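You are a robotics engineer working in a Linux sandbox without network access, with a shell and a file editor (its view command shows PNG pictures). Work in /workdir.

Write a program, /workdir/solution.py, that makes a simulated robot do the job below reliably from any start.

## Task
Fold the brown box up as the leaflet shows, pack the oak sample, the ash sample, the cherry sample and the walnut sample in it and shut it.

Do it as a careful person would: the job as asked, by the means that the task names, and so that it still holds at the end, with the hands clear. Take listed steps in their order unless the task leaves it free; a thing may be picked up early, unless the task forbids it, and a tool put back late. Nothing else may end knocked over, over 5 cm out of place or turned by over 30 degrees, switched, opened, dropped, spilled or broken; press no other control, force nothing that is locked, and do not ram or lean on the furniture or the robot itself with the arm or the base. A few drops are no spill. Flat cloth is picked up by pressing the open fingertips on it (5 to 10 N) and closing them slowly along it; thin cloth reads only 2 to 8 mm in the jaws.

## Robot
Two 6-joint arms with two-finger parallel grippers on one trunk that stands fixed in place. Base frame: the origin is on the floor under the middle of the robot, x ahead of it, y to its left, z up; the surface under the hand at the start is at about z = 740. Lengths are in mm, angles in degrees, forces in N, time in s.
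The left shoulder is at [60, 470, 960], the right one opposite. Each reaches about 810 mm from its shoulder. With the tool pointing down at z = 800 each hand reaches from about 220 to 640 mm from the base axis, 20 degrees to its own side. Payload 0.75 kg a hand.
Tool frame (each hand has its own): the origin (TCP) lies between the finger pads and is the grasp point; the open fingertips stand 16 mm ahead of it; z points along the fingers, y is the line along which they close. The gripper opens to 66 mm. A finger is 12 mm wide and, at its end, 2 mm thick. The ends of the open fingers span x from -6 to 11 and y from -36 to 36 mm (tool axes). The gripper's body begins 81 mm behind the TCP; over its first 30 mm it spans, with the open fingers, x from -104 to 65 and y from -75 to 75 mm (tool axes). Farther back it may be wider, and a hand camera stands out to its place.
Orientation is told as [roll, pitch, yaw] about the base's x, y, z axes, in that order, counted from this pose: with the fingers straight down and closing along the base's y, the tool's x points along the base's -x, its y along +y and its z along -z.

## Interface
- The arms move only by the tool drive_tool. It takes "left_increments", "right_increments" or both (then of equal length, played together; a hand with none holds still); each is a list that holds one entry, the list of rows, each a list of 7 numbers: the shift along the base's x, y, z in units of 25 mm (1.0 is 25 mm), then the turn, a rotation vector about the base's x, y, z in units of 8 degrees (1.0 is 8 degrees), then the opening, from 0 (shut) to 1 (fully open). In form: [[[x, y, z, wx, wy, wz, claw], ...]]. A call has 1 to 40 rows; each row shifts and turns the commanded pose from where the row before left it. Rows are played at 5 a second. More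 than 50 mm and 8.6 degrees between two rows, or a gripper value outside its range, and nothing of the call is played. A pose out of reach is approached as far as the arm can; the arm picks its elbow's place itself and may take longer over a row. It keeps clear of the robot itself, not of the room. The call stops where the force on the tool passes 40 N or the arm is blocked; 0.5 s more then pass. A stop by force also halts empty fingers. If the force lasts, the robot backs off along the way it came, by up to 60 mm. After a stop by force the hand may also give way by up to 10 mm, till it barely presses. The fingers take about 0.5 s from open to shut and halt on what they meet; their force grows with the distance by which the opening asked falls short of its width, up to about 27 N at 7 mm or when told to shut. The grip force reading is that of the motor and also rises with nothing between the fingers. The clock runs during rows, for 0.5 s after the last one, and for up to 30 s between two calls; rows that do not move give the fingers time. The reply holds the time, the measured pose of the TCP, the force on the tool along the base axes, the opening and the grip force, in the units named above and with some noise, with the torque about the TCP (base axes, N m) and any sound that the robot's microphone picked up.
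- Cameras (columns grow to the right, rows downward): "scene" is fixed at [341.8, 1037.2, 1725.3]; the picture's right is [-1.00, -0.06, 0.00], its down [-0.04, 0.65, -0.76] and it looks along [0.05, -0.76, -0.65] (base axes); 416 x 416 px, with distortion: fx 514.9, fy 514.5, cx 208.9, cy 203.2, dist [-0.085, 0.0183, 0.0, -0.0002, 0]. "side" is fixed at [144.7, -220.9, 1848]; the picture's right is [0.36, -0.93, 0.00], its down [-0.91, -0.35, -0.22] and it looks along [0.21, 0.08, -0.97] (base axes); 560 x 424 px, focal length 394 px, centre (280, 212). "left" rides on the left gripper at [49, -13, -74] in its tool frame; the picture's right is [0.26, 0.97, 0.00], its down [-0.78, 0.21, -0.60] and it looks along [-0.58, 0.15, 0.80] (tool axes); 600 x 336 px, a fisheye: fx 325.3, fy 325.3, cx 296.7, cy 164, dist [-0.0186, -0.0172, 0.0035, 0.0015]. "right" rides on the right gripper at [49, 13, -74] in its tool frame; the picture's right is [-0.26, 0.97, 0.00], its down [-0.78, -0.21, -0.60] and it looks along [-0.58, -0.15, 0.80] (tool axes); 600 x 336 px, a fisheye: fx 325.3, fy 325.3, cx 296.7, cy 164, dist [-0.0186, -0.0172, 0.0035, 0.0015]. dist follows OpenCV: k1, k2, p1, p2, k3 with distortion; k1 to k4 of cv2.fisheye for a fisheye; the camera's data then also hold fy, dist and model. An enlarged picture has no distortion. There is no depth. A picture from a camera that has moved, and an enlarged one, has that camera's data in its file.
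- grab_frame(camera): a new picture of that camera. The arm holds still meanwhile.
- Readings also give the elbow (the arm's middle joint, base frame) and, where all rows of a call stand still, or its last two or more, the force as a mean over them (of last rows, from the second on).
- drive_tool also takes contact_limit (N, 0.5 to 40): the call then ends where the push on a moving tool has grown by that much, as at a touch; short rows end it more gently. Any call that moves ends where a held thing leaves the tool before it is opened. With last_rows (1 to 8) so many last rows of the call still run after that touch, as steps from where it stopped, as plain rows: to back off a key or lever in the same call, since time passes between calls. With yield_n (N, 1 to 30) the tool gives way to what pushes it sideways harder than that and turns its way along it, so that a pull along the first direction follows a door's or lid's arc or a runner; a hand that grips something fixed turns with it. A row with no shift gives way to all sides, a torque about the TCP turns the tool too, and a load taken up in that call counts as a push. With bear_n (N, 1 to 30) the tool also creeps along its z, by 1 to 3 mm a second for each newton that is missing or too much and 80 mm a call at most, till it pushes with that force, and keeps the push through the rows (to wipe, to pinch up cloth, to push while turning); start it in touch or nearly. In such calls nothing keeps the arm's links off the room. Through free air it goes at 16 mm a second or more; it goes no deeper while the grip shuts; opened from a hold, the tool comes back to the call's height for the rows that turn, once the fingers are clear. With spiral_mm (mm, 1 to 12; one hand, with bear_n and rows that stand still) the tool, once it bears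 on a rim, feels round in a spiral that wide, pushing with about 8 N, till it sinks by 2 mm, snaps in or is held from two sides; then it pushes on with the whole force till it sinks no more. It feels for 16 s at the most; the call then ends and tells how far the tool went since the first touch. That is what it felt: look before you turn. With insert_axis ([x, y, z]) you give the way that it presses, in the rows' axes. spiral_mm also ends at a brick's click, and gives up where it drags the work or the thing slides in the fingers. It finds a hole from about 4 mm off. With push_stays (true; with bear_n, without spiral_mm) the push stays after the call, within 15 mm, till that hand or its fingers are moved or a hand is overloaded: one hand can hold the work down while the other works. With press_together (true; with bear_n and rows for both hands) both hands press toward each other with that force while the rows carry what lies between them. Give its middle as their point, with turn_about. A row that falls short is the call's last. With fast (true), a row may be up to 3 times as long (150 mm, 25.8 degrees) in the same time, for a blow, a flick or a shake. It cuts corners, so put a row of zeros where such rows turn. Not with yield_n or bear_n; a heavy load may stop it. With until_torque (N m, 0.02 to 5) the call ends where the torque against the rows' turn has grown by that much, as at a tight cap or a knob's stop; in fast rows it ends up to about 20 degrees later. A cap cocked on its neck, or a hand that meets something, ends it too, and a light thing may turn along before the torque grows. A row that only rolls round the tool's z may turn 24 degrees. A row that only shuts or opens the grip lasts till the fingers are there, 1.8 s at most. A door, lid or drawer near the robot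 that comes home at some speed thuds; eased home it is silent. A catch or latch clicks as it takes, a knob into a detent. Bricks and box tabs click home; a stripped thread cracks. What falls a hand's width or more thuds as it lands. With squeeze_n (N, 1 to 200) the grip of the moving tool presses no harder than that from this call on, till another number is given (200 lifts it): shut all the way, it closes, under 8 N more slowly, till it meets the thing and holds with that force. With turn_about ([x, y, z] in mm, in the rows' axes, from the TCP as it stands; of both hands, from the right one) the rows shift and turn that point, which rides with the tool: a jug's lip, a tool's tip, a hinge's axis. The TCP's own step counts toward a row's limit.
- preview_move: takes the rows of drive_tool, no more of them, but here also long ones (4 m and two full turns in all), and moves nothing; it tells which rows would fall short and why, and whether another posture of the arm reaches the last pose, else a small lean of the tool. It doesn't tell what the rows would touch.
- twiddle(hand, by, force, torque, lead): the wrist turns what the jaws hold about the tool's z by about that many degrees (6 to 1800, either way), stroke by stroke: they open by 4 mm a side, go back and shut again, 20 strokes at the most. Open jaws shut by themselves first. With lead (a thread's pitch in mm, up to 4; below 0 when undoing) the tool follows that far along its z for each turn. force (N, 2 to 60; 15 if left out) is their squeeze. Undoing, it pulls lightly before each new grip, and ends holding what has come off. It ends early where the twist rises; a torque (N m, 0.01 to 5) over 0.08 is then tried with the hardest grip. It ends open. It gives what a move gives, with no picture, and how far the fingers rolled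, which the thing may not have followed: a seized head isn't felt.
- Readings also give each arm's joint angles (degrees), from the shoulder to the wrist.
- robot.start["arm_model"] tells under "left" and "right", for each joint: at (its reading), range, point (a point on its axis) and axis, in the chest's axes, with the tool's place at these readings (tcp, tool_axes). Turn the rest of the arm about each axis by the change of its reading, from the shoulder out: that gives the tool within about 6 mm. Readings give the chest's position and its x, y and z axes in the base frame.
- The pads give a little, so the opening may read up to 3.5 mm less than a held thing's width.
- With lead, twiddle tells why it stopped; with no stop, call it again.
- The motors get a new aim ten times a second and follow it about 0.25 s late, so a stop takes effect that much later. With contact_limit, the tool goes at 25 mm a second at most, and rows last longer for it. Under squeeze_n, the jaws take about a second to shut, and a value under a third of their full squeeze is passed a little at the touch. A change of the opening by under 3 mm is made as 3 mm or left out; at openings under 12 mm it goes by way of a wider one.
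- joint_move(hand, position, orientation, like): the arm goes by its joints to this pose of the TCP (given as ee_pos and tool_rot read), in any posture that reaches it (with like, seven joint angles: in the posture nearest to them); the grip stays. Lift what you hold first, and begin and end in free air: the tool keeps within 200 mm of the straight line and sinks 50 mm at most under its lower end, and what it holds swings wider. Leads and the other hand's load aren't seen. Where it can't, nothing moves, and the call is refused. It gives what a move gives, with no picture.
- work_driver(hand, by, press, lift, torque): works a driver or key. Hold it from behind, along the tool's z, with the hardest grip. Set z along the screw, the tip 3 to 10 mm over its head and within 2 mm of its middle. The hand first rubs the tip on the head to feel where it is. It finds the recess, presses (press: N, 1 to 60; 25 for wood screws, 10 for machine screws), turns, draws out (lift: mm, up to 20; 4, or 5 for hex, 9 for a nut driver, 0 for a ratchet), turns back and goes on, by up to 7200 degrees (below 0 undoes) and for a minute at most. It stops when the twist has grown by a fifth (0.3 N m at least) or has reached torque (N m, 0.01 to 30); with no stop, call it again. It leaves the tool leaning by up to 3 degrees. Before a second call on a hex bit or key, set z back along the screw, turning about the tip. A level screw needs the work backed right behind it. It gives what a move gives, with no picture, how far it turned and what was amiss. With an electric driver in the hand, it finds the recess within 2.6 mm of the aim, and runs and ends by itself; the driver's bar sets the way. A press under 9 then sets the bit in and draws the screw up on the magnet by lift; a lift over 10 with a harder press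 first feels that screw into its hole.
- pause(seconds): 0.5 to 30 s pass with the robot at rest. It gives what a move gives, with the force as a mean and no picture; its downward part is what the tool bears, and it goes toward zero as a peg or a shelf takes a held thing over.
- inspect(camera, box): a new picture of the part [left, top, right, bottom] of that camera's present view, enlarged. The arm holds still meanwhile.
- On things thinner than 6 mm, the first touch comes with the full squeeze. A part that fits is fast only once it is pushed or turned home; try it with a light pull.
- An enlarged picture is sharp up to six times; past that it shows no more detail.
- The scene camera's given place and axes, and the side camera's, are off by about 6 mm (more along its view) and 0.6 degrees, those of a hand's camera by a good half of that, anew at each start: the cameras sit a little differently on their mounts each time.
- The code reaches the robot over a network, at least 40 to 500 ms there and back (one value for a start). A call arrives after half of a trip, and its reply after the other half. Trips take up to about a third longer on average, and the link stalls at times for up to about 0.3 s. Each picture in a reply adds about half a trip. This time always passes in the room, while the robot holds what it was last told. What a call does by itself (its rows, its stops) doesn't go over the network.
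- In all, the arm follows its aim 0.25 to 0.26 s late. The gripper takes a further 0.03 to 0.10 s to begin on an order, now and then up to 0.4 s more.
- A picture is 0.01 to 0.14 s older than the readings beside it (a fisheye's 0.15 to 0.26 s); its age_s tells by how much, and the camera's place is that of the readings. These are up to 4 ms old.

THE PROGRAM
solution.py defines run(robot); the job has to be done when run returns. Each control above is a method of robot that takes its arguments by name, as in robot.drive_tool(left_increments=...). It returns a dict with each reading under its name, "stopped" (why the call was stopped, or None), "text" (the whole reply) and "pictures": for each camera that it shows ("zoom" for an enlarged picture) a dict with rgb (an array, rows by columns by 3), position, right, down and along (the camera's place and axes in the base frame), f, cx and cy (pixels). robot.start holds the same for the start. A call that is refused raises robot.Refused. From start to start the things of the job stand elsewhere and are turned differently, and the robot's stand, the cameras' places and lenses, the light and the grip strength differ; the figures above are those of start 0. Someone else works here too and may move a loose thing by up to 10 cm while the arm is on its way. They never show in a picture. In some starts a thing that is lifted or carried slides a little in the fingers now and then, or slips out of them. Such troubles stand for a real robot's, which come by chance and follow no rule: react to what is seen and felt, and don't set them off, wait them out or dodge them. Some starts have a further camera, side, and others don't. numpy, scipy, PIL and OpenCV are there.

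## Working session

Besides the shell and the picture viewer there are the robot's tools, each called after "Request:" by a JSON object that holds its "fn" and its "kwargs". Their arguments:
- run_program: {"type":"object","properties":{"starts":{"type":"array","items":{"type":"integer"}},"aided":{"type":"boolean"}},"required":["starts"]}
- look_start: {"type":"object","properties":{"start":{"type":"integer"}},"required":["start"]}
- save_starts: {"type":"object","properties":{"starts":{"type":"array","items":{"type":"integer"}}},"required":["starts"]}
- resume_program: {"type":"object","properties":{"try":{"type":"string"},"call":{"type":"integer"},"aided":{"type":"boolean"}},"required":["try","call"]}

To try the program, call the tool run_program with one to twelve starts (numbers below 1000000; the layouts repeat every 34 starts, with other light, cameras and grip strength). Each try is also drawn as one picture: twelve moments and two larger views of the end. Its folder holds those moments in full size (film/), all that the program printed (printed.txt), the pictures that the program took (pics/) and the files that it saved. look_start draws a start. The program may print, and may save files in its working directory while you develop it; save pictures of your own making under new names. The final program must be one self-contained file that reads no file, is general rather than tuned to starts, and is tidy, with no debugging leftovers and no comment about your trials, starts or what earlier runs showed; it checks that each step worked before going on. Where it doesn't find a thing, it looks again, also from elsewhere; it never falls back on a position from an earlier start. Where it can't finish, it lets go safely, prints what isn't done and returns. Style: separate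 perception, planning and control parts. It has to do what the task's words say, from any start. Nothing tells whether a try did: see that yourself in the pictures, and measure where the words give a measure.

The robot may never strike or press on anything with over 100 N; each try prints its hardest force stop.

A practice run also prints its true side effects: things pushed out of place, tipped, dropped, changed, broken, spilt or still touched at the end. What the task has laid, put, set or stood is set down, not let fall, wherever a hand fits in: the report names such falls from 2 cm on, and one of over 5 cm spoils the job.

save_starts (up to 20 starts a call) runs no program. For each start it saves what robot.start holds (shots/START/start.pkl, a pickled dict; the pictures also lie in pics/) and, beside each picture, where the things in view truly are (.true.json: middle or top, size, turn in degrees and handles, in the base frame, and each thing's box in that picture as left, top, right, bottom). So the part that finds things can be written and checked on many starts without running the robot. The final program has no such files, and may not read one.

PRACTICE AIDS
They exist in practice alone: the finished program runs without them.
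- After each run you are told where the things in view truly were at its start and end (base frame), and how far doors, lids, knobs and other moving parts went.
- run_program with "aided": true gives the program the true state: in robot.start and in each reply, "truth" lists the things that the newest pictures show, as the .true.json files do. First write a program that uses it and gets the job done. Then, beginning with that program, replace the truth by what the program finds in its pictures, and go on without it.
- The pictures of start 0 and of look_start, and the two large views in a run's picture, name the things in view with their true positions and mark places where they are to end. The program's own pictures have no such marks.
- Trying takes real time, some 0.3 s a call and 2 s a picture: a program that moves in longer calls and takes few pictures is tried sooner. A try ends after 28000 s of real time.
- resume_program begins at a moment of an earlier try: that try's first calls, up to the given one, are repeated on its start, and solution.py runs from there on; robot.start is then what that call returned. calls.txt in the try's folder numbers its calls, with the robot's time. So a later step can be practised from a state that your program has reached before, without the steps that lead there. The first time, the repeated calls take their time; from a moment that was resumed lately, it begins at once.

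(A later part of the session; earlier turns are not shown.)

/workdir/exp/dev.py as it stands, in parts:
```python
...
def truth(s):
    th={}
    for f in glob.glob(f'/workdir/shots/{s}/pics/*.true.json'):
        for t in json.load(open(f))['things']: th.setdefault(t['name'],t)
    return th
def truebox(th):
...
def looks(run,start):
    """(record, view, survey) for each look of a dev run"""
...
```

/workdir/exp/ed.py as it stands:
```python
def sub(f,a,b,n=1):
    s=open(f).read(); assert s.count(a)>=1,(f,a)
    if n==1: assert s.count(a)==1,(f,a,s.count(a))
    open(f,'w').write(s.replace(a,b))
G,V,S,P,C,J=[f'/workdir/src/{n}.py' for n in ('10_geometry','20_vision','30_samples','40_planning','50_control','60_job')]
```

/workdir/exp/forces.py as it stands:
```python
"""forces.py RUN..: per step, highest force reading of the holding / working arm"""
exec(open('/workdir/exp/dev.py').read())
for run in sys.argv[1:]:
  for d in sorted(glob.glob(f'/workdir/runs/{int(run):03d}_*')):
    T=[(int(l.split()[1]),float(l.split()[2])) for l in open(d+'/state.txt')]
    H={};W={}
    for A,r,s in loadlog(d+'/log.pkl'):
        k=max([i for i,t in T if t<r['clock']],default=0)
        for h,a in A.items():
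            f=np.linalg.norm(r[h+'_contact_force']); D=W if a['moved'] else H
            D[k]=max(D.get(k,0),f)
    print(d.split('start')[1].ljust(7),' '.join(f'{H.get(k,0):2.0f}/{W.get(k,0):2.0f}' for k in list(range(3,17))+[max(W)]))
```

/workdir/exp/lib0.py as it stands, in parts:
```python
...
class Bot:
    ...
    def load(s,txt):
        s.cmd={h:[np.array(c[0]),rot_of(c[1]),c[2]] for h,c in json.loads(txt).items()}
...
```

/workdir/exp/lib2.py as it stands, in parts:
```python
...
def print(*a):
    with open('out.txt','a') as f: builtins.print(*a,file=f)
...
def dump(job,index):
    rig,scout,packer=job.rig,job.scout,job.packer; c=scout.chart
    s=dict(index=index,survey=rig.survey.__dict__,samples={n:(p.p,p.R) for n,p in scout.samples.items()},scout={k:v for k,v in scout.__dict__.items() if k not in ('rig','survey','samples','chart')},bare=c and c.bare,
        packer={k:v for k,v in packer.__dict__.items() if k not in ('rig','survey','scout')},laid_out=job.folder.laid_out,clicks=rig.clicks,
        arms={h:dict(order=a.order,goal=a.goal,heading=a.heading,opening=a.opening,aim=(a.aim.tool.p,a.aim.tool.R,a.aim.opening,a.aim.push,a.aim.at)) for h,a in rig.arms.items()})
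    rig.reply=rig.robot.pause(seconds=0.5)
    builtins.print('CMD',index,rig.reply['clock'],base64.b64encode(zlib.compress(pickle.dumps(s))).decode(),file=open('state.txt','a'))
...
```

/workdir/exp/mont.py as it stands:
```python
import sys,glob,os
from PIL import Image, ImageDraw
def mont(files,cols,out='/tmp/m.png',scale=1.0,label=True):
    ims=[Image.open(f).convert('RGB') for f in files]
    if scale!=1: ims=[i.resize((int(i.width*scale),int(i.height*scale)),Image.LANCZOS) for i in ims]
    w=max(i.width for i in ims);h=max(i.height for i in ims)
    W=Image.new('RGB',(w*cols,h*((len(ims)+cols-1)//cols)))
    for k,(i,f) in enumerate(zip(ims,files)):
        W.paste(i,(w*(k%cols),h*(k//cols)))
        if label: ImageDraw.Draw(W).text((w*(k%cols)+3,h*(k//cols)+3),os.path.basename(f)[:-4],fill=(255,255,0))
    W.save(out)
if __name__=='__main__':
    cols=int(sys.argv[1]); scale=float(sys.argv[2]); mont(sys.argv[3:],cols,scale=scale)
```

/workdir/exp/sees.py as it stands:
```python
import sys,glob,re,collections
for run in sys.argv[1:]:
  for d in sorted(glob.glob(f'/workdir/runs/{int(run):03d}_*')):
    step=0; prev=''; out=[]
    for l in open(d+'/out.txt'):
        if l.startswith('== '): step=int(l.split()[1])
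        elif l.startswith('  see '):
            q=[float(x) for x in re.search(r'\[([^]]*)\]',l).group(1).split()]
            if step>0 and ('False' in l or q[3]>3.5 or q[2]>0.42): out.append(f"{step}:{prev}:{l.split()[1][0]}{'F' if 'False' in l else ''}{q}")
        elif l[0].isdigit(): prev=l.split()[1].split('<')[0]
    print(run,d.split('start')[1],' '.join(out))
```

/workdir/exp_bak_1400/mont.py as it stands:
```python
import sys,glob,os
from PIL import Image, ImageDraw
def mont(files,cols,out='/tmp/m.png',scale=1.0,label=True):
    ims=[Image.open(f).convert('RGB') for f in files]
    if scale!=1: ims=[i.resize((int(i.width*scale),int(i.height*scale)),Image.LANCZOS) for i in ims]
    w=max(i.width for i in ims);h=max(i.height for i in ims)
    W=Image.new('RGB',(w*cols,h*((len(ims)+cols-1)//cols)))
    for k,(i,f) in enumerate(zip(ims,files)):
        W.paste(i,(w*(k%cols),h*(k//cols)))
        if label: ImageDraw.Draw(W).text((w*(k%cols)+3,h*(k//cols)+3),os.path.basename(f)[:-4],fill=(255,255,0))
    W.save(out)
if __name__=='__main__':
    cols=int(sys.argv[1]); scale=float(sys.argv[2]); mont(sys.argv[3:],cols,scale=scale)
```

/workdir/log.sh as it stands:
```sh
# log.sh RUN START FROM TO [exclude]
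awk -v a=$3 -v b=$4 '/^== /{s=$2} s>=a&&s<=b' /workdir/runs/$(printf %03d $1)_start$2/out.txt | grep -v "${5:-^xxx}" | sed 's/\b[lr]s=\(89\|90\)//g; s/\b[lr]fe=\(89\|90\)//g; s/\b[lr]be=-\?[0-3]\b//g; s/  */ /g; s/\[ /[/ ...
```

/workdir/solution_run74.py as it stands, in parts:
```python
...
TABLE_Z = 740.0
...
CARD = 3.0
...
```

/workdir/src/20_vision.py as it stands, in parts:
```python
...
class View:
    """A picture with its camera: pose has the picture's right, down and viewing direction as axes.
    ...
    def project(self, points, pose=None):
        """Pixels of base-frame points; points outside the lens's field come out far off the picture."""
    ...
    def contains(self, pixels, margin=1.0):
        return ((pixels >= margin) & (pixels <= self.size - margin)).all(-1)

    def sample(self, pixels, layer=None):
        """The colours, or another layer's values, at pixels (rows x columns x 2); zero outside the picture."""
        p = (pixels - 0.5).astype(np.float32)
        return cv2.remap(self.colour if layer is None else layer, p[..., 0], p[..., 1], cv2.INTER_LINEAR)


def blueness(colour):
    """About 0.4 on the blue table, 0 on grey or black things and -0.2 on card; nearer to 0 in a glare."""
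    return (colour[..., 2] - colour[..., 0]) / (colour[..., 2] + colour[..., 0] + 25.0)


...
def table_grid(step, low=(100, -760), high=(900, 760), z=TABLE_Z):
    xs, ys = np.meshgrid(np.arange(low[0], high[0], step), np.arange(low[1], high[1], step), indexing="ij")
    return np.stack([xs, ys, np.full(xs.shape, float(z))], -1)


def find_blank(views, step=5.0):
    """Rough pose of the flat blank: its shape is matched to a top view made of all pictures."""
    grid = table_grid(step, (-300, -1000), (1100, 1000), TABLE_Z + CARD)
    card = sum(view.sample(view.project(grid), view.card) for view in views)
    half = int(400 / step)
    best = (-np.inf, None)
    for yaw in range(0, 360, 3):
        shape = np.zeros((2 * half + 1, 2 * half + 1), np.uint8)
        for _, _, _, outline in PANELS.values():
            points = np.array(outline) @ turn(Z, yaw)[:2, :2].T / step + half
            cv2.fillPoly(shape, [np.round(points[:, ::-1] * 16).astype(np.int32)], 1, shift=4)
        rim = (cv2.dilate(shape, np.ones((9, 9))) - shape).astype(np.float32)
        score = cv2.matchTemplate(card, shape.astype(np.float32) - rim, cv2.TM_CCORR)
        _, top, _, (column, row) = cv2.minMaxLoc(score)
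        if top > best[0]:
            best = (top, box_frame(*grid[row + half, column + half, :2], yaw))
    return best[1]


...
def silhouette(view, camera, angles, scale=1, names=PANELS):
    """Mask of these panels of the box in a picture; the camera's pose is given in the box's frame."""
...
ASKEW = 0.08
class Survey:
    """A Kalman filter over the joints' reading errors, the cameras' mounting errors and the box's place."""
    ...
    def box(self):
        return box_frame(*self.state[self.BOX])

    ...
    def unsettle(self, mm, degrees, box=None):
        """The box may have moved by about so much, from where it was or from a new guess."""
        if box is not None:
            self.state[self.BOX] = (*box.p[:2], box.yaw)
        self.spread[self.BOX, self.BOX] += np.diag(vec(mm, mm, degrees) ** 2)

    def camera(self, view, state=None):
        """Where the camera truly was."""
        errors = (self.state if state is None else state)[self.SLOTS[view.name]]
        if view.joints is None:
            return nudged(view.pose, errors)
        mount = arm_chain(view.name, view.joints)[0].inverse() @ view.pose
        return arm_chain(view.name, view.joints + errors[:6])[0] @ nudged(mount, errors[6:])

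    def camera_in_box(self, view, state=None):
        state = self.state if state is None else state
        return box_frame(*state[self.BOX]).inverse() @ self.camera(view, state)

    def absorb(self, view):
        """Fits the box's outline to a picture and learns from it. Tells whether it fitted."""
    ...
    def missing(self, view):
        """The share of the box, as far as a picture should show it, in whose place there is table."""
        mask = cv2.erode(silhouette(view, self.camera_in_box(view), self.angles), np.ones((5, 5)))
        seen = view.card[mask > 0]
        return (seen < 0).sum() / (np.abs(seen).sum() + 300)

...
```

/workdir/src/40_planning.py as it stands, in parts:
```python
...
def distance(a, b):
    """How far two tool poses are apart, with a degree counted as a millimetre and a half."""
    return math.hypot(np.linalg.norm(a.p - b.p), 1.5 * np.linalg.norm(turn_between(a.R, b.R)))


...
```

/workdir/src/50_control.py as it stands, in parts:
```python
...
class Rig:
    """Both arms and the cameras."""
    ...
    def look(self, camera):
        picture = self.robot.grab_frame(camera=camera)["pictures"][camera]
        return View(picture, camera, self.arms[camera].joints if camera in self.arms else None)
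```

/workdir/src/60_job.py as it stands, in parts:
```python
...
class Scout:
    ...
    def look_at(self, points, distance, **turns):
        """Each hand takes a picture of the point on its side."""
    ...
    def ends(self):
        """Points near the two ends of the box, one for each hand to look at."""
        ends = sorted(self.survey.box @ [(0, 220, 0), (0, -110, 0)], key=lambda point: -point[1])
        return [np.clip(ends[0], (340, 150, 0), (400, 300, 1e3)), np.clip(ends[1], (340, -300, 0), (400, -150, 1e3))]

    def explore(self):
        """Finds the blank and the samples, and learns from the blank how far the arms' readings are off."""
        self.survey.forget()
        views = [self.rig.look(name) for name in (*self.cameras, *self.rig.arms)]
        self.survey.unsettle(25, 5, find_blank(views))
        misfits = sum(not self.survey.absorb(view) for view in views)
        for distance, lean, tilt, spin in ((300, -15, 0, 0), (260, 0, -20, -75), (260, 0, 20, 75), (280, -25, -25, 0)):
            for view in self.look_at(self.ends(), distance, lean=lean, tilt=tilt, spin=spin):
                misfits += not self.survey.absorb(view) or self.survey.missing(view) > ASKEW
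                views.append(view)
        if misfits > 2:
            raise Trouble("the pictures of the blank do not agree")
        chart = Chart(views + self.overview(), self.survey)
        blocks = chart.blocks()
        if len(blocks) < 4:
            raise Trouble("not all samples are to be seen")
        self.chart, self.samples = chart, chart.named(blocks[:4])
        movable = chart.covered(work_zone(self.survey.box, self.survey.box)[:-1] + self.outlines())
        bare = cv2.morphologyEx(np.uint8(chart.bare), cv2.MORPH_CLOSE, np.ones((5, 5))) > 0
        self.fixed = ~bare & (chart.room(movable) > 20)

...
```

Request:
{"fn": "save_starts", "kwargs": {"starts": [748836,976893,884766,176598,656641,525572,702432,782401,730131,946591,410190,957611,973343,761515,87960,761526,908490,532975,2648,116926]}}

```text
shots/748836: start.pkl, pics/000_scene.true.json, pics/000_right.true.json, pics/000_left.true.json, pics/000_side.true.json
shots/976893: start.pkl, pics/000_scene.true.json, pics/000_right.true.json, pics/000_left.true.json, pics/000_side.true.json
shots/884766: start.pkl, pics/000_scene.true.json, pics/000_right.true.json, pics/000_left.true.json, pics/000_side.true.json
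shots/176598: start.pkl, pics/000_scene.true.json, pics/000_right.true.json, pics/000_left.true.json, pics/000_side.true.json
shots/656641: start.pkl, pics/000_scene.true.json, pics/000_right.true.json, pics/000_left.true.json, pics/000_side.true.json
shots/525572: start.pkl, pics/000_scene.true.json, pics/000_right.true.json, pics/000_left.true.json, pics/000_side.true.json
shots/702432: start.pkl, pics/000_scene.true.json, pics/000_right.true.json, pics/000_left.true.json, pics/000_side.true.json
shots/782401: start.pkl, pics/000_scene.true.json, pics/000_right.true.json, pics/000_left.true.json, pics/000_side.true.json
shots/730131: start.pkl, pics/000_scene.true.json, pics/000_right.true.json, pics/000_left.true.json, pics/000_side.true.json
shots/946591: start.pkl, pics/000_scene.true.json, pics/000_right.true.json, pics/000_left.true.json, pics/000_side.true.json
shots/410190: start.pkl, pics/000_scene.true.json, pics/000_right.true.json, pics/000_left.true.json, pics/000_side.true.json
shots/957611: start.pkl, pics/000_scene.true.json, pics/000_right.true.json, pics/000_left.true.json, pics/000_side.true.json
shots/973343: start.pkl, pics/000_scene.true.json, pics/000_right.true.json, pics/000_left.true.json, pics/000_side.true.json
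shots/761515: start.pkl, pics/000_scene.true.json, pics/000_right.true.json, pics/000_left.true.json, pics/000_side.true.json
shots/87960: start.pkl, pics/000_scene.true.json, pics/000_right.true.json, pics/000_left.true.json, pics/000_side.true.json
shots/761526: start.pkl, pics/000_scene.true.json, pics/000_right.true.json, pics/000_left.true.json, pics/000_side.true.json
shots/908490: start.pkl, pics/000_scene.true.json, pics/000_right.true.json, pics/000_left.true.json, pics/000_side.true.json
shots/532975: start.pkl, pics/000_scene.true.json, pics/000_right.true.json, pics/000_left.true.json, pics/000_side.true.json
shots/2648: start.pkl, pics/000_scene.true.json, pics/000_right.true.json, pics/000_left.true.json, pics/000_side.true.json
shots/116926: start.pkl, pics/000_scene.true.json, pics/000_right.true.json, pics/000_left.true.json, pics/000_side.true.json
```

Request:
{"fn": "save_starts", "kwargs": {"starts": [481767,709502,383581,239609,454284,829890,91036,432193,429751,201015,711853,922800,703473,138316,7645,605769,835619,393602,330192,845330]}}

```text
shots/481767: start.pkl, pics/000_scene.true.json, pics/000_right.true.json, pics/000_left.true.json, pics/000_side.true.json
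shots/709502: start.pkl, pics/000_scene.true.json, pics/000_right.true.json, pics/000_left.true.json, pics/000_side.true.json
shots/383581: start.pkl, pics/000_scene.true.json, pics/000_right.true.json, pics/000_left.true.json, pics/000_side.true.json
shots/239609: start.pkl, pics/000_scene.true.json, pics/000_right.true.json, pics/000_left.true.json, pics/000_side.true.json
shots/454284: start.pkl, pics/000_scene.true.json, pics/000_right.true.json, pics/000_left.true.json, pics/000_side.true.json
shots/829890: start.pkl, pics/000_scene.true.json, pics/000_right.true.json, pics/000_left.true.json, pics/000_side.true.json
shots/91036: start.pkl, pics/000_scene.true.json, pics/000_right.true.json, pics/000_left.true.json, pics/000_side.true.json
shots/432193: start.pkl, pics/000_scene.true.json, pics/000_right.true.json, pics/000_left.true.json, pics/000_side.true.json
shots/429751: start.pkl, pics/000_scene.true.json, pics/000_right.true.json, pics/000_left.true.json, pics/000_side.true.json
shots/201015: start.pkl, pics/000_scene.true.json, pics/000_right.true.json, pics/000_left.true.json, pics/000_side.true.json
shots/711853: start.pkl, pics/000_scene.true.json, pics/000_right.true.json, pics/000_left.true.json, pics/000_side.true.json
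shots/922800: start.pkl, pics/000_scene.true.json, pics/000_right.true.json, pics/000_left.true.json, pics/000_side.true.json
shots/703473: start.pkl, pics/000_scene.true.json, pics/000_right.true.json, pics/000_left.true.json, pics/000_side.true.json
shots/138316: start.pkl, pics/000_scene.true.json, pics/000_right.true.json, pics/000_left.true.json, pics/000_side.true.json
shots/7645: start.pkl, pics/000_scene.true.json, pics/000_right.true.json, pics/000_left.true.json, pics/000_side.true.json
shots/605769: start.pkl, pics/000_scene.true.json, pics/000_right.true.json, pics/000_left.true.json, pics/000_side.true.json
shots/835619: start.pkl, pics/000_scene.true.json, pics/000_right.true.json, pics/000_left.true.json, pics/000_side.true.json
shots/393602: start.pkl, pics/000_scene.true.json, pics/000_right.true.json, pics/000_left.true.json, pics/000_side.true.json
shots/330192: start.pkl, pics/000_scene.true.json, pics/000_right.true.json, pics/000_left.true.json, pics/000_side.true.json
shots/845330: start.pkl, pics/000_scene.true.json, pics/000_right.true.json, pics/000_left.true.json, pics/000_side.true.json
```

```bash
cd /workdir && cat > exp/colours.py <<'E'
exec(open('/workdir/exp/dev.py').read())
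import signal
from multiprocessing import Pool
signal.alarm(570)
class Fake: pass
def work(s):
    r=Fake(); r.start=pickle.load(open(f'/workdir/shots/{s}/start.pkl','rb')); rig=Rig(r); S=rig.survey
    V={n:View(p,n,rig.arms[n].joints if n in rig.arms else None) for n,p in r.start['pictures'].items()}
    T=truebox(truth(s)); B=find_blank(list(V.values())); B2=find_blank([v for n,v in V.items() if n!='side'])
    S.unsettle(25,5,B); ok=[S.absorb(V[n]) for n in ('scene','side','left','right')]
    out=[]
    g=table_grid(3,(290,-450),(560,450)); 
    for n,v in V.items():
        m=silhouette(v,S.camera_in_box(v),{}); k=25 if n in rig.arms else 7
        c=v.colour[cv2.erode(m,np.ones((k,k)))>0]; c=c[(c[:,0]>90)&(blueness(c)<0.03)]
        px=v.project(g,S.camera(v)); t=v.sample(px); far=v.sample(px,np.float32(cv2.dilate(m,np.ones((k,k)))))==0
        t=t[far&v.contains(px,3)]; t=t[(t[:,2]>90)&(t[:,1]>t[:,0]+12)&(t[:,2]>t[:,1])]
        out.append((s,n,c[::max(1,len(c)//500)],t[::max(1,len(t)//500)]))
    return (s,round(distance(B,T)),round(distance(B2,T)),round(distance(S.box,T)),ok),out
with Pool(2) as P: R=P.map(work,[int(x) for x in os.listdir('/workdir/shots') if int(x)>1000])
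pickle.dump(R,open('/tmp/colours.pkl','wb'))
E
time timeout 575 python3 exp/colours.py; cat > /tmp/c3.py <<'E'
exec(open('/workdir/exp/dev.py').read())
R=pickle.load(open('/tmp/colours.pkl','rb')); print(len(R))
A=[r[0] for r in R]
for k in (1,2,3): print(k,[(a[0],a[k]) for a in sorted(A,key=lambda a:-a[k])[:4]])
print('absorb fails',np.sum([np.logical_not(a[4]) for a in A],0),[a for a in A if not(a[4][0] and a[4][1]) or not(a[4][2] or a[4][3])])
C=[x for r in R for x in r[1]]
def row(c): return [int(x) for x in np.median(c,0)]
for name,k,f in (('card',2,card_like),('table',3,table_like)):
    print(name,[(x[0],x[1],round(float(f(x[k]).mean()),2),row(x[k])) for x in sorted((x for x in C if len(x[k])>100),key=lambda x:f(x[k]).mean())[:8]])
print('palest card',[(x[0],x[1],round(float(np.median(blueness(x[2]))),3),row(x[2])) for x in sorted((x for x in C if len(x[2])>100),key=lambda x:-np.median(blueness(x[2])))[:6]])
print('palest table',[(x[0],x[1],round(float(np.median(blueness(x[3]))),3),row(x[3])) for x in sorted((x for x in C if len(x[3])>100),key=lambda x:np.median(blueness(x[3])))[:6]])
print('darkest',[(x[0],x[1],row(x[2])) for x in sorted((x for x in C if len(x[2])>100),key=lambda x:np.median(x[2][:,0]))[:5]])
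E
python3 /tmp/c3.py
```

```text
multiprocessing.pool.RemoteTraceback: 
"""
Traceback (most recent call last):
  File "/workdir/exp/colours.py", line 19, in work
    return (s,round(distance(B,T)),round(distance(B2,T)),round(distance(S.box,T)),ok),out
                    ~~~~~~~~^^^^^
  File "/workdir/src/40_planning.py", line 31, in distance
    return math.hypot(np.linalg.norm(a.p - b.p), 1.5 * np.linalg.norm(turn_between(a.R, b.R)))
                                                                      ~~~~~~~~~~~~^^^^^^^^^^
  File "/workdir/src/10_geometry.py", line 33, in turn_between
    return Rotation.from_matrix(end @ start.T).as_rotvec(degrees=True)
           ~~~~~~~~~~~~~~~~~~~~^^^^^^^^^^^^^^^
  File "scipy/spatial/transform/_rotation.pyx", line 1143, in scipy.spatial.transform._rotation.Rotation.from_matrix
ValueError: Non-positive determinant (left-handed or null coordinate frame) in rotation matrix 0: [[-1.  -0.2  0. ]
 [-0.2  1.   0. ]
 [ 0.   0.   1. ]].
"""

The above exception was the direct cause of the following exception:

Traceback (most recent call last):
  File "/workdir/exp/colours.py", line 20, in <module>
    with Pool(2) as P: R=P.map(work,[int(x) for x in os.listdir('/workdir/shots') if int(x)>1000])
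                         ~~~~~^^^^^^^^^^^^^^^^^^^^^^^^^^^^^^^^^^^^^^^^^^^^^^^^^^^^^^^^^^^^^^^^^^^^
ValueError: Non-positive determinant (left-handed or null coordinate frame) in rotation matrix 0: [[-1.  -0.2  0. ]
 [-0.2  1.   0. ]
 [ 0.   0.   1. ]].

real	0m22.925s
user	0m42.033s
sys	0m1.222s
Traceback (most recent call last):
  File "/tmp/c3.py", line 2, in <module>
    R=pickle.load(open('/tmp/colours.pkl','rb')); print(len(R))
                  ~~~~^^^^^^^^^^^^^^^^^^^^^^^^^
FileNotFoundError: [Errno 2] No such file or directory: '/tmp/colours.pkl'
```

```bash
cd /workdir && sed -i 's/T=truebox(truth(s));/T=truebox(truth(s)); T=box_frame(*T.p[:2],T.yaw);/' exp/colours.py && time timeout 575 python3 exp/colours.py; python3 /tmp/c3.py
```

```text
100
1 [(138316, 23), (239609, 15), (429751, 14), (711853, 14)]
2 [(709502, 447), (383813, 39), (138316, 28), (875512, 21)]
3 [(410190, 13), (239609, 11), (761515, 9), (495044, 8)]
absorb fails [0 0 4 0] []
card [(709502, 'side', 0.77, [180, 143, 104]), (703473, 'side', 0.79, [205, 174, 138]), (195799, 'side', 0.8, [215, 181, 132]), (810698, 'side', 0.83, [198, 162, 122]), (446028, 'side', 0.84, [202, 165, 123]), (551400, 'side', 0.85, [198, 166, 126]), (2648, 'side', 0.86, [233, 207, 167]), (205507, 'side', 0.87, [178, 152, 111])]
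table [(929192, 'side', 0.95, [68, 131, 198]), (239609, 'scene', 0.97, [76, 123, 178]), (970297, 'scene', 0.97, [88, 145, 184]), (761515, 'side', 0.98, [96, 169, 230]), (239609, 'left', 0.98, [101, 182, 249]), (155445, 'side', 0.98, [96, 161, 212]), (810698, 'scene', 0.98, [98, 155, 199]), (748836, 'side', 0.98, [77, 123, 180])]
palest card [(811573, 'scene', -0.084, [211, 207, 176]), (696508, 'left', -0.105, [205, 187, 163]), (929192, 'side', -0.108, [193, 182, 152]), (270840, 'right', -0.109, [211, 190, 167]), (270840, 'scene', -0.113, [223, 201, 176]), (495044, 'left', -0.118, [147, 135, 112])]
palest table [(573446, 'side', 0.2, [164, 216, 253]), (365299, 'side', 0.214, [145, 183, 222]), (2648, 'scene', 0.226, [147, 197, 239]), (270840, 'scene', 0.241, [148, 211, 253]), (929192, 'scene', 0.242, [132, 184, 224]), (703473, 'side', 0.248, [132, 188, 227])]
darkest [(829890, 'side', [130, 96, 65]), (421176, 'left', [135, 112, 88]), (945042, 'left', [135, 116, 90]), (829890, 'left', [136, 101, 69]), (884766, 'scene', [139, 116, 86])]
real	0m54.319s
user	1m43.707s
sys	0m2.173s
```

```bash
cd /workdir && python3 exp/mont.py 4 0.6 shots/709502/pics/000_scene.png shots/709502/pics/000_left.png shots/709502/pics/000_right.png shots/709502/pics/000_side.png; cat > /tmp/f.py <<'E'
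exec(open('/workdir/exp/dev.py').read())
class Fake: pass
for s in (709502,383813):
    r=Fake(); r.start=pickle.load(open(f'/workdir/shots/{s}/start.pkl','rb')); rig=Rig(r); S=rig.survey
    V={n:View(p,n,rig.arms[n].joints if n in rig.arms else None) for n,p in r.start['pictures'].items()}
    T=truebox(truth(s)); B=find_blank([v for n,v in V.items() if n!='side']); print(s%34,T.p,T.yaw,B.p,B.yaw)
    S.unsettle(25,5,B); print([(S.absorb(V[n]),round(S.missing(V[n]),2)) for n in ('scene','left','right')],S.box.p,S.box.yaw)
E
python3 /tmp/f.py
```

```text
24 [278.6 -25.8 740. ] 20.700758922828655 [695. -65. 740.] -84.00000000000003
[(True, np.float64(0.05)), (True, np.float64(0.02)), (False, np.float64(0.0))] [741.9  49.3 740. ] -85.45735428238245
21 [348.   34.7 740. ] 36.85730597781185 [365.   0. 740.] 33.0
[(True, np.float64(0.0)), (True, np.float64(0.0)), (True, np.float64(0.0))] [348.5  29.9 740. ] 37.08674628186812
```

View /tmp/m.png

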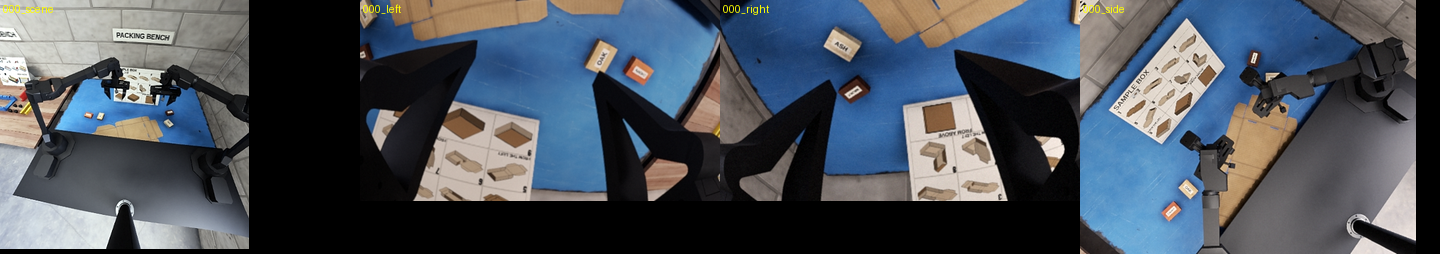

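```bash
cd /workdir && cat > /tmp/e4.py <<'E'
exec(open('exp/ed.py').read())
sub(V,'''    """Rough pose of the flat blank: its shape is matched to a top view made of all pictures."""
    grid = table_grid(step, (-300, -1000), (1100, 1000), TABLE_Z + CARD)
''','''    """Rough pose of the flat blank, within reach: its shape is matched to a top view made of all pictures."""
    grid = table_grid(step, (-250, -800), (980, 800), TABLE_Z + CARD)
''')
sub(J,'''        views = [self.rig.look(name) for name in (*self.cameras, *self.rig.arms)]
        self.survey.unsettle(25, 5, find_blank(views))
        misfits = sum(not self.survey.absorb(view) for view in views)
        for distance, lean, tilt, spin in ((300, -15, 0, 0), (260, 0, -20, -75), (260, 0, 20, 75), (280, -25, -25, 0)):
''','''        views = [self.rig.look(name) for name in self.cameras] + self.look_at(self.ends(), 300, lean=-15)
        self.survey.unsettle(25, 5, find_blank(views))
        misfits = sum(not self.survey.absorb(view) for view in views)
        for distance, lean, tilt, spin in ((260, 0, -20, -75), (260, 0, 20, 75), (280, -25, -25, 0)):
''')
E
python3 /tmp/e4.py; cat > /tmp/f2.py <<'E'
exec(open('/workdir/exp/dev.py').read())
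import signal
from multiprocessing import Pool
signal.alarm(560)
def work(d):
    run,st=int(d.split('/')[-1][:3]),d.split('start')[1]
    L=looks(run,st)[:12]; V=[v for l,v,s in L]; ref=looks(run,st)[13][2]
    out=[st]
    for use in ([0,1,4,5],[0,4,5],[4,5]):
        S=Survey(); B=find_blank([V[i] for i in use]); S.unsettle(25,5,B); bad=sum(not S.absorb(V[i]) for i in use)
        bad+=sum(not S.absorb(v) or S.missing(v)>ASKEW for v in V[6:12])
        out.append((round(distance(B,ref.box)),int(bad),round(distance(S.box,ref.box))))
    return out
with Pool(2) as P:
    for r in P.map(work,sorted(glob.glob('/workdir/runs/07[37]_*'))): print(r)
E
time timeout 570 python3 /tmp/f2.py; timeout 100 python3 /tmp/f.py
```

```text
['116025', (6, 0, 1), (1, 0, 1), (19, 0, 0)]
['330749', (8, 0, 1), (12, 0, 0), (8, 0, 0)]
['387778', (15, 0, 0), (7, 0, 0), (22, 0, 1)]
['472271', (14, 0, 1), (14, 0, 0), (15, 0, 0)]
['503852', (2, 0, 0), (7, 0, 1), (6, 0, 0)]
['504597', (16, 0, 1), (19, 0, 1), (19, 0, 1)]
['520952', (12, 0, 1), (11, 0, 1), (26, 0, 2)]
['583100', (17, 0, 1), (15, 0, 1), (28, 0, 1)]
['599255', (8, 0, 1), (11, 0, 0), (16, 0, 0)]
['630378', (5, 0, 0), (5, 0, 0), (16, 0, 0)]
['70706', (3, 0, 0), (3, 0, 0), (3, 0, 0)]
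['887228', (4, 0, 1), (14, 0, 1), (5, 0, 1)]
['138412', (6, 0, 0), (6, 0, 0), (6, 0, 0)]
['225382', (470, 0, 469), (471, 0, 469), (459, 0, 469)]
['230038', (14, 0, 1), (14, 0, 1), (15, 0, 1)]
['278149', (8, 0, 1), (12, 0, 1), (25, 0, 1)]
['291780', (9, 0, 1), (9, 0, 2), (9, 0, 2)]
['335885', (2, 0, 0), (5, 0, 1), (12, 0, 1)]
['373313', (13, 0, 0), (13, 0, 1), (22, 0, 2)]
['540643', (9, 0, 1), (9, 0, 0), (14, 0, 0)]
['540787', (4, 0, 1), (7, 0, 1), (19, 0, 1)]
['557616', (12, 0, 1), (16, 0, 1), (2, 0, 1)]
['900515', (2, 0, 1), (4, 0, 1), (6, 0, 1)]
['926633', (7, 0, 1), (2, 0, 1), (6, 0, 1)]
24 [278.6 -25.8 740. ] 20.700758922828655 [280. -30. 740.] 18.0
[(True, np.float64(0.0)), (True, np.float64(0.0)), (True, np.float64(0.0))] [274.9 -28.9 740. ] 20.78226683549735
21 [348.   34.7 740. ] 36.85730597781185 [365.   0. 740.] 33.0
[(True, np.float64(0.0)), (True, np.float64(0.0)), (True, np.float64(0.0))] [348.5  29.9 740. ] 37.08674628186812
real	1m13.287s
user	2m13.273s
sys	0m6.040s
```

```bash
cd /workdir && mv runs/077_start225382 runs/x077_start225382; timeout 300 python3 exp/forces.py 77; python3 exp/sees.py 77 | cut -c1-220; for d in runs/077_*; do echo $(basename $d) $(awk '/^== /{s=$2} s>=11&&s<=13&&/^  see/' $d/out.txt | sed 's/.*\[\([^]]*\)\] B.*/(\1)/' | tr -s ' '); done
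```

```text
138412  28/34 26/31 22/ 6 22/ 5 22/15 24/34 24/28 24/28 30/32 26/35 24/31 20/19 20/ 8 21/20  5/ 7
230038  27/33 24/29 22/ 7 23/ 5 22/13 23/31 25/28 24/30 29/27 27/34 26/29 16/17 17/ 9 19/18  6/ 8
278149  28/32 25/30 23/ 7 24/ 6 24/14 26/31 25/27 18/31 28/26 27/32 26/32 17/16 17/ 7 19/18  6/ 7
291780  30/29 29/27 27/ 5 27/ 6 26/10 28/30 27/29 26/31 29/26 26/33 24/32 17/17 16/ 6 16/17  6/ 4
335885  29/32 25/31 22/ 6 21/ 5 22/13 23/29 24/23 23/30 27/27 26/29 26/32 19/19 19/ 8 19/19  5/ 7
373313  30/29 28/30 27/ 5 26/ 5 26/16 28/31 24/28 26/30 32/30 29/31 28/28 18/18 17/10 20/19  7/ 6
540643  30/36 28/29 25/ 7 25/ 4 25/13 27/31 26/27 21/32 28/29 26/33 26/33 19/19 18/ 8 23/21  5/ 7
540787  30/28 31/33 27/ 6 27/ 6 27/16 29/34 24/29 17/28 30/29 29/31 26/33 19/17 19/ 8 22/21  5/ 7
557616  30/32 27/29 24/ 6 23/ 4 23/11 25/32 25/28 19/29 28/27 27/31 27/30 16/15 15/ 3 17/16  6/ 6
900515  30/31 27/30 24/ 6 24/ 3 24/14 26/31 26/29 26/32 31/28 29/30 27/31 17/17 17/ 7 18/18  5/ 7
926633  31/30 30/34 27/ 7 26/ 6 26/16 28/29 25/27 21/35 31/31 29/31 27/32 18/18 18/ 8 20/19  6/ 7
77 138412 4:withdraw:l[82.0, 136.0, 0.5, 2.8]
77 230038 14:fold_ear:lF[0.0, 0.0, 0.0, 0.0] 14:fold_ear:lF[0.0, 0.0, 0.0, 0.0]
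77 278149 4:withdraw:r[86.0, 138.0, 0.2, 4.7] 6:fold_ear:r[92.0, 184.0, 0.5, 0.8]
77 291780 14:fold_ear:lF[0.0, 0.0, 0.0, 0.0] 14:fold_ear:lF[0.0, 0.0, 0.0, 0.0]
77 335885 3:withdraw:r[92.0, 130.0, 0.1, 4.1]
77 373313 
77 540643 
77 540787 
77 557616 
77 900515 14:fold_ear:lF[0.0, 0.0, 0.0, 0.0] 14:fold_ear:lF[0.0, 0.0, 0.0, 0.0]
77 926633 
077_start138412 ( 0.4 -4.9 -0.5) ( 0. -1.3 -0.3) (0.4 0.5 0. ) ( 3.1 -1.2 0.7) (-3.2 0.4 0.3) ( 1.7 1.4 -0.1)
077_start230038 (1.4 0.4 0.1) (0.5 1.1 0.2) ( 0.3 -0. 0.1) ( 2.8 2.1 -0.6) (-3.8 -1.3 -0.5) ( 2. -1.9 0.3)
077_start278149 (-4.9 4.1 1.1) (0.3 0.9 0.3) ( 0.1 -0.9 -0.1) (-0.7 1.2 -1.2) (-2.4 0.3 -0.2) ( 2. -0.9 0.4)
077_start291780 (-1.1 2.5 0.3) (-0.1 1.7 0.2) (1.2 0.5 0.1) ( 0.5 0.4 -2.1) (-3.8 0.8 -0.4) ( 1.2 -2.3 -0.1)
077_start335885 ( 1.1 0.1 -0.1) (0.6 0.4 0.2) ( 0.7 -0.3 0. ) ( 2. 0.1 -0.2) (-1.2 0.6 -0.2) ( 1.2 -1.5 0.1)
077_start373313 (-1.8 -0.2 -0.3) (-0.3 2. 0.3) ( 1.9 -0.8 0.2) ( 0.9 0.8 -1. ) (-6.1 0.7 -0.1) ( 0.8 -0.6 -0.1) ( 3.7 -3. 0.3)
077_start540643 (-2.5 4.5 0.2) (-0.8 0.2 0.2) ( 1. -1.5 -0. ) ( 2.1 2.1 -0.9) (-2.6 -0. -0.4) ( 3. -2.7 0.5)
077_start540787 ( 1.3 -2.2 -0.3) ( 0.1 -1.9 -0.2) ( 1.4 -2.3 -0. ) (1.7 1.1 0.9) (-2.6 0.3 0.4) ( 0.6 2.3 -0.1)
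077_start557616 (-2.6 4.5 0.2) (0.2 1.9 0.3) ( 1.8 -0.2 0.1) ( 0.9 1.5 -1.5) (-3.7 -0.2 -0.4) (-0.8 0.1 -0.3) ( 2.5 -2.2 0.3)
077_start900515 ( 1.5 -0.3 0.1) (0.9 1.5 0.3) (0.6 1. 0.1) ( 2. 0.8 -0.4) (-1.6 -0.9 -0.3) ( 0. -1.7 -0. )
077_start926633 (-1.9 2.3 0.1) (1.5 1.6 0.9) (0.7 0.5 0.1) ( 2.9 0.8 -0.7) (-2.9 -0.2 -0.4) ( 2.4 -2. 0.3)
```

```bash
cd /workdir && for d in runs/07[37]_*; do echo $(basename $d) $(awk '/^== /{s=$2} s>=3&&s<=4&&/^  see/&&p~/withdraw/{print} /^[0-9]/{p=$2}' $d/out.txt | sed 's/.*\[\([^]]*\)\] B.*/(\1)/' | tr -s ' ') $(grep -c "nip<fold_up\|nip<curl" $d/out.txt) $(grep -m1 "^== 8" -B3 $d/out.txt | grep -o "[lr]s=[0-9]*\|[lr]fe=[0-9]*" | sort -u); done; ./log.sh 77 278149 4 4 | head -30
```

```text
073_start116025 (-4.7 3. 1.3) ( 7.2 -0.8 -1.4) 40 lfe=86 ls=87 ls=92 rfe=82 rs=87
073_start330749 (-2.9 -2.8 -0.6) (5.1 0.2 0.7) 30 lfe=84 ls=86 ls=87 rfe=84 rs=91 rs=92
073_start387778 (-2.4 -2.4 -1.6) (5.8 1.5 0.2) 30 lfe=82 ls=87 rfe=86 rs=84 rs=92
073_start472271 (-5. -1.4 -0.8) ( 7.9 -1.6 1.6) 30 lfe=83 ls=86 rfe=88 rs=87 rs=92
073_start503852 (-2.2 -3.5 -0.8) (4.7 0.8 1.3) 35 lfe=81 ls=86 rfe=86 rs=88 rs=92
073_start504597 (-1.8 -2.9 -0.6) (4.9 1.5 1.2) 30 lfe=82 ls=86 rfe=88 rs=88 rs=92
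073_start520952 (-5.2 -1.9 -2.8) (5.7 1.7 1.6) 30 lfe=82 ls=86 rfe=86 rs=85 rs=92
073_start583100 (-0.8 -2.6 -1.1) (5.1 2.1 0.7) 30 lfe=80 ls=86 ls=87 rfe=89 rs=90 rs=92
073_start599255 (-2. -1.2 -0.9) ( 4.4 -0. 0.4) 30 lfe=83 ls=87 rfe=86 rs=92
073_start630378 (-4.7 2.9 2. ) ( 5.4 -1.6 -2.5) 35 lfe=86 ls=88 ls=92 rfe=80 rs=84
073_start70706 (-2.4 -2.1 -0.7) (5.9 0.1 1.7) 30 lfe=81 ls=87 rfe=88 rs=88 rs=92
073_start887228 (-4.4 2.1 1.9) ( 5.2 -2.2 -1.6) 30 lfe=88 ls=87 ls=92 rfe=80 rs=85
077_start138412 (-5. 2.5 2.3) ( 5.6 -1.6 -2.1) 30 lfe=86 ls=86 ls=92 rfe=78 rs=84
077_start230038 (-2.2 -1.7 -1.9) (4.1 0.1 1.7) 30 lfe=81 ls=84 rfe=85 rs=84 rs=92
077_start278149 (-2.3 -1.2 -1.6) (7.5 0.5 3.9) 30 lfe=80 ls=83 rfe=87 rs=89 rs=92
077_start291780 (-2.5 -1.9 -1.1) (4.3 2.9 1.3) 30 lfe=79 ls=84 rfe=87 rs=85 rs=92
077_start335885 (-4.8 -2.9 -2.5) (6.5 0.9 2.7) 30 lfe=83 ls=82 rfe=85 rs=84 rs=92
077_start373313 (-3.3 -2.6 -0.8) (4.2 1.1 0.5) 35 lfe=80 ls=87 rfe=86 rs=87 rs=92
077_start540643 (-3.8 -1.6 -1.2) (4.9 0.9 1.5) 30 lfe=82 ls=86 rfe=87 rs=87 rs=92
077_start540787 (-4.8 2.1 1.2) ( 5.1 -0.2 -1.7) 30 lfe=85 ls=87 ls=92 rfe=81 rs=85
077_start557616 (-3.4 -1.7 -1.4) (4.6 2.6 1.3) 35 lfe=80 ls=85 rfe=88 rs=86 rs=92
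077_start900515 (-1.1 -2.5 -1. ) (5.3 1.2 0.3) 30 lfe=82 ls=87 rfe=86 rs=86 rs=92
077_start926633 (-3.9 -2.2 -1.1) (6.2 0.8 1.5) 30 lfe=83 ls=86 rfe=86 rs=87 rs=92
== 4 raising the near side real 292 oak[498, 356, 750]4/0 ash[416, -385, 750]14/0 che[416, 440, 750]176/0 wal[519, -334, 750]-163/0
209 nip<fold_up R[-81 -55 40] e[-1 -0 -3] F[0 1 1] w63 rbe=-19 rs=88 B(-1,-1,1) 
 missing right 0.002 | 
 see right True [73. 103. 0.2 0.5] [389.4 -63.4 1.9] [0.4 -0.2 -0.1] B(-1,-1,1)
211 nip<fold_up R[-80 -56 8] e[1 -1 1] F[1 0 2] w63 rbe=-19 rs=88 B(-1,-1,1) 
213 nip<fold_up R[-73 -61 2] e[-1 -6 -1] F[-12 -6 10] w64 rbe=-19 rs=88 B(-0,-1,1) 
214 nip<fold_up R[-73 -61 2] e[1 -6 -1] F[-10 0 27] w64 rbe=-19 rs=88 B(-0,-1,1) 
220 grip<nip R[-73 -61 2] e[1 -6 -1] F[-12 -1 28] w63 rbe=-19 rs=88 B(1,-1,1) 
227 roll<nip R[-70 -61 2] e[4 -6 -1] F[-13 -4 26] w59 ls=39 rbe=-19 rs=88 B(1,-1,1) 
230 nip<fold_up R[-72 -54 5] e[1 1 0] F[3 4 -3] w66 ls=12 rbe=-19 rs=88 B(1,-1,1) 
231 sweep<fold_up R[-134 -57 3] e[1 -2 3] F[-12 -6 13] w65 ls=12 rbe=-19 rs=88 B(2,-1,1) 
234 sweep<fold_up R[-61 -59 35] e[3 -4 2] F[-8 -5 4] w66 ls=114 rbe=-19 rs=88 B(9,-1,5) 
236 sweep<fold_up R[-53 -58 25] e[5 -3 -3] F[-8 -2 5] w66 ls=135 lfe=-1 rbe=-19 rs=88 rfe=-19 B(9,-1,5) 
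237 sweep<fold_up R[-52 -57 24] e[5 -2 -3] F[-7 -1 8] w66 ls=137 lfe=-4 lbe=-4 rbe=-19 rs=88 rfe=-19 B(9,-1,5) 
238 sweep<fold_up R[-51 -58 23] e[5 -3 -3] F[-10 -1 10] w66 ls=140 lfe=-9 lbe=-9 rbe=-19 rs=88 rfe=-19 B(9,-1,5) 
244 sweep<fold_up R[-50 -58 22] e[6 -3 -3] F[-8 -1 8] w66 ls=141 lfe=-13 lbe=-13 rbe=-19 rs=88 rfe=-19 B(9,-1,5) 
246 sweep<fold_up R[-100 -50 38] e[-1 5 -1] F[2 3 -2] w66 ls=83 rbe=-19 rs=88 B(9,-1,5) 
247 lift<sweep R[-103 -53 92] e[-4 2 -2] F[-1 -0 -3] w66 ls=83 rbe=-19 rs=88 B(9,-1,5) 
249 withdraw<fold_up R[-37 -53 108] e[-3 2 -1] F[-4 -3 0] w66 rbe=-19 rs=88 ls=83 rfe=-19 B(9,-1,5) 
 missing right 0.058 | 
 see right True [86. 138. 0.2 4.7] [397. -62.8 5.8] [7.5 0.5 3.9] B(1,-1,1)
 fitting [{'side-': 86}, {'side-': 88}] | rbe=-19 rs=88 ls=83 rfe=-19
```

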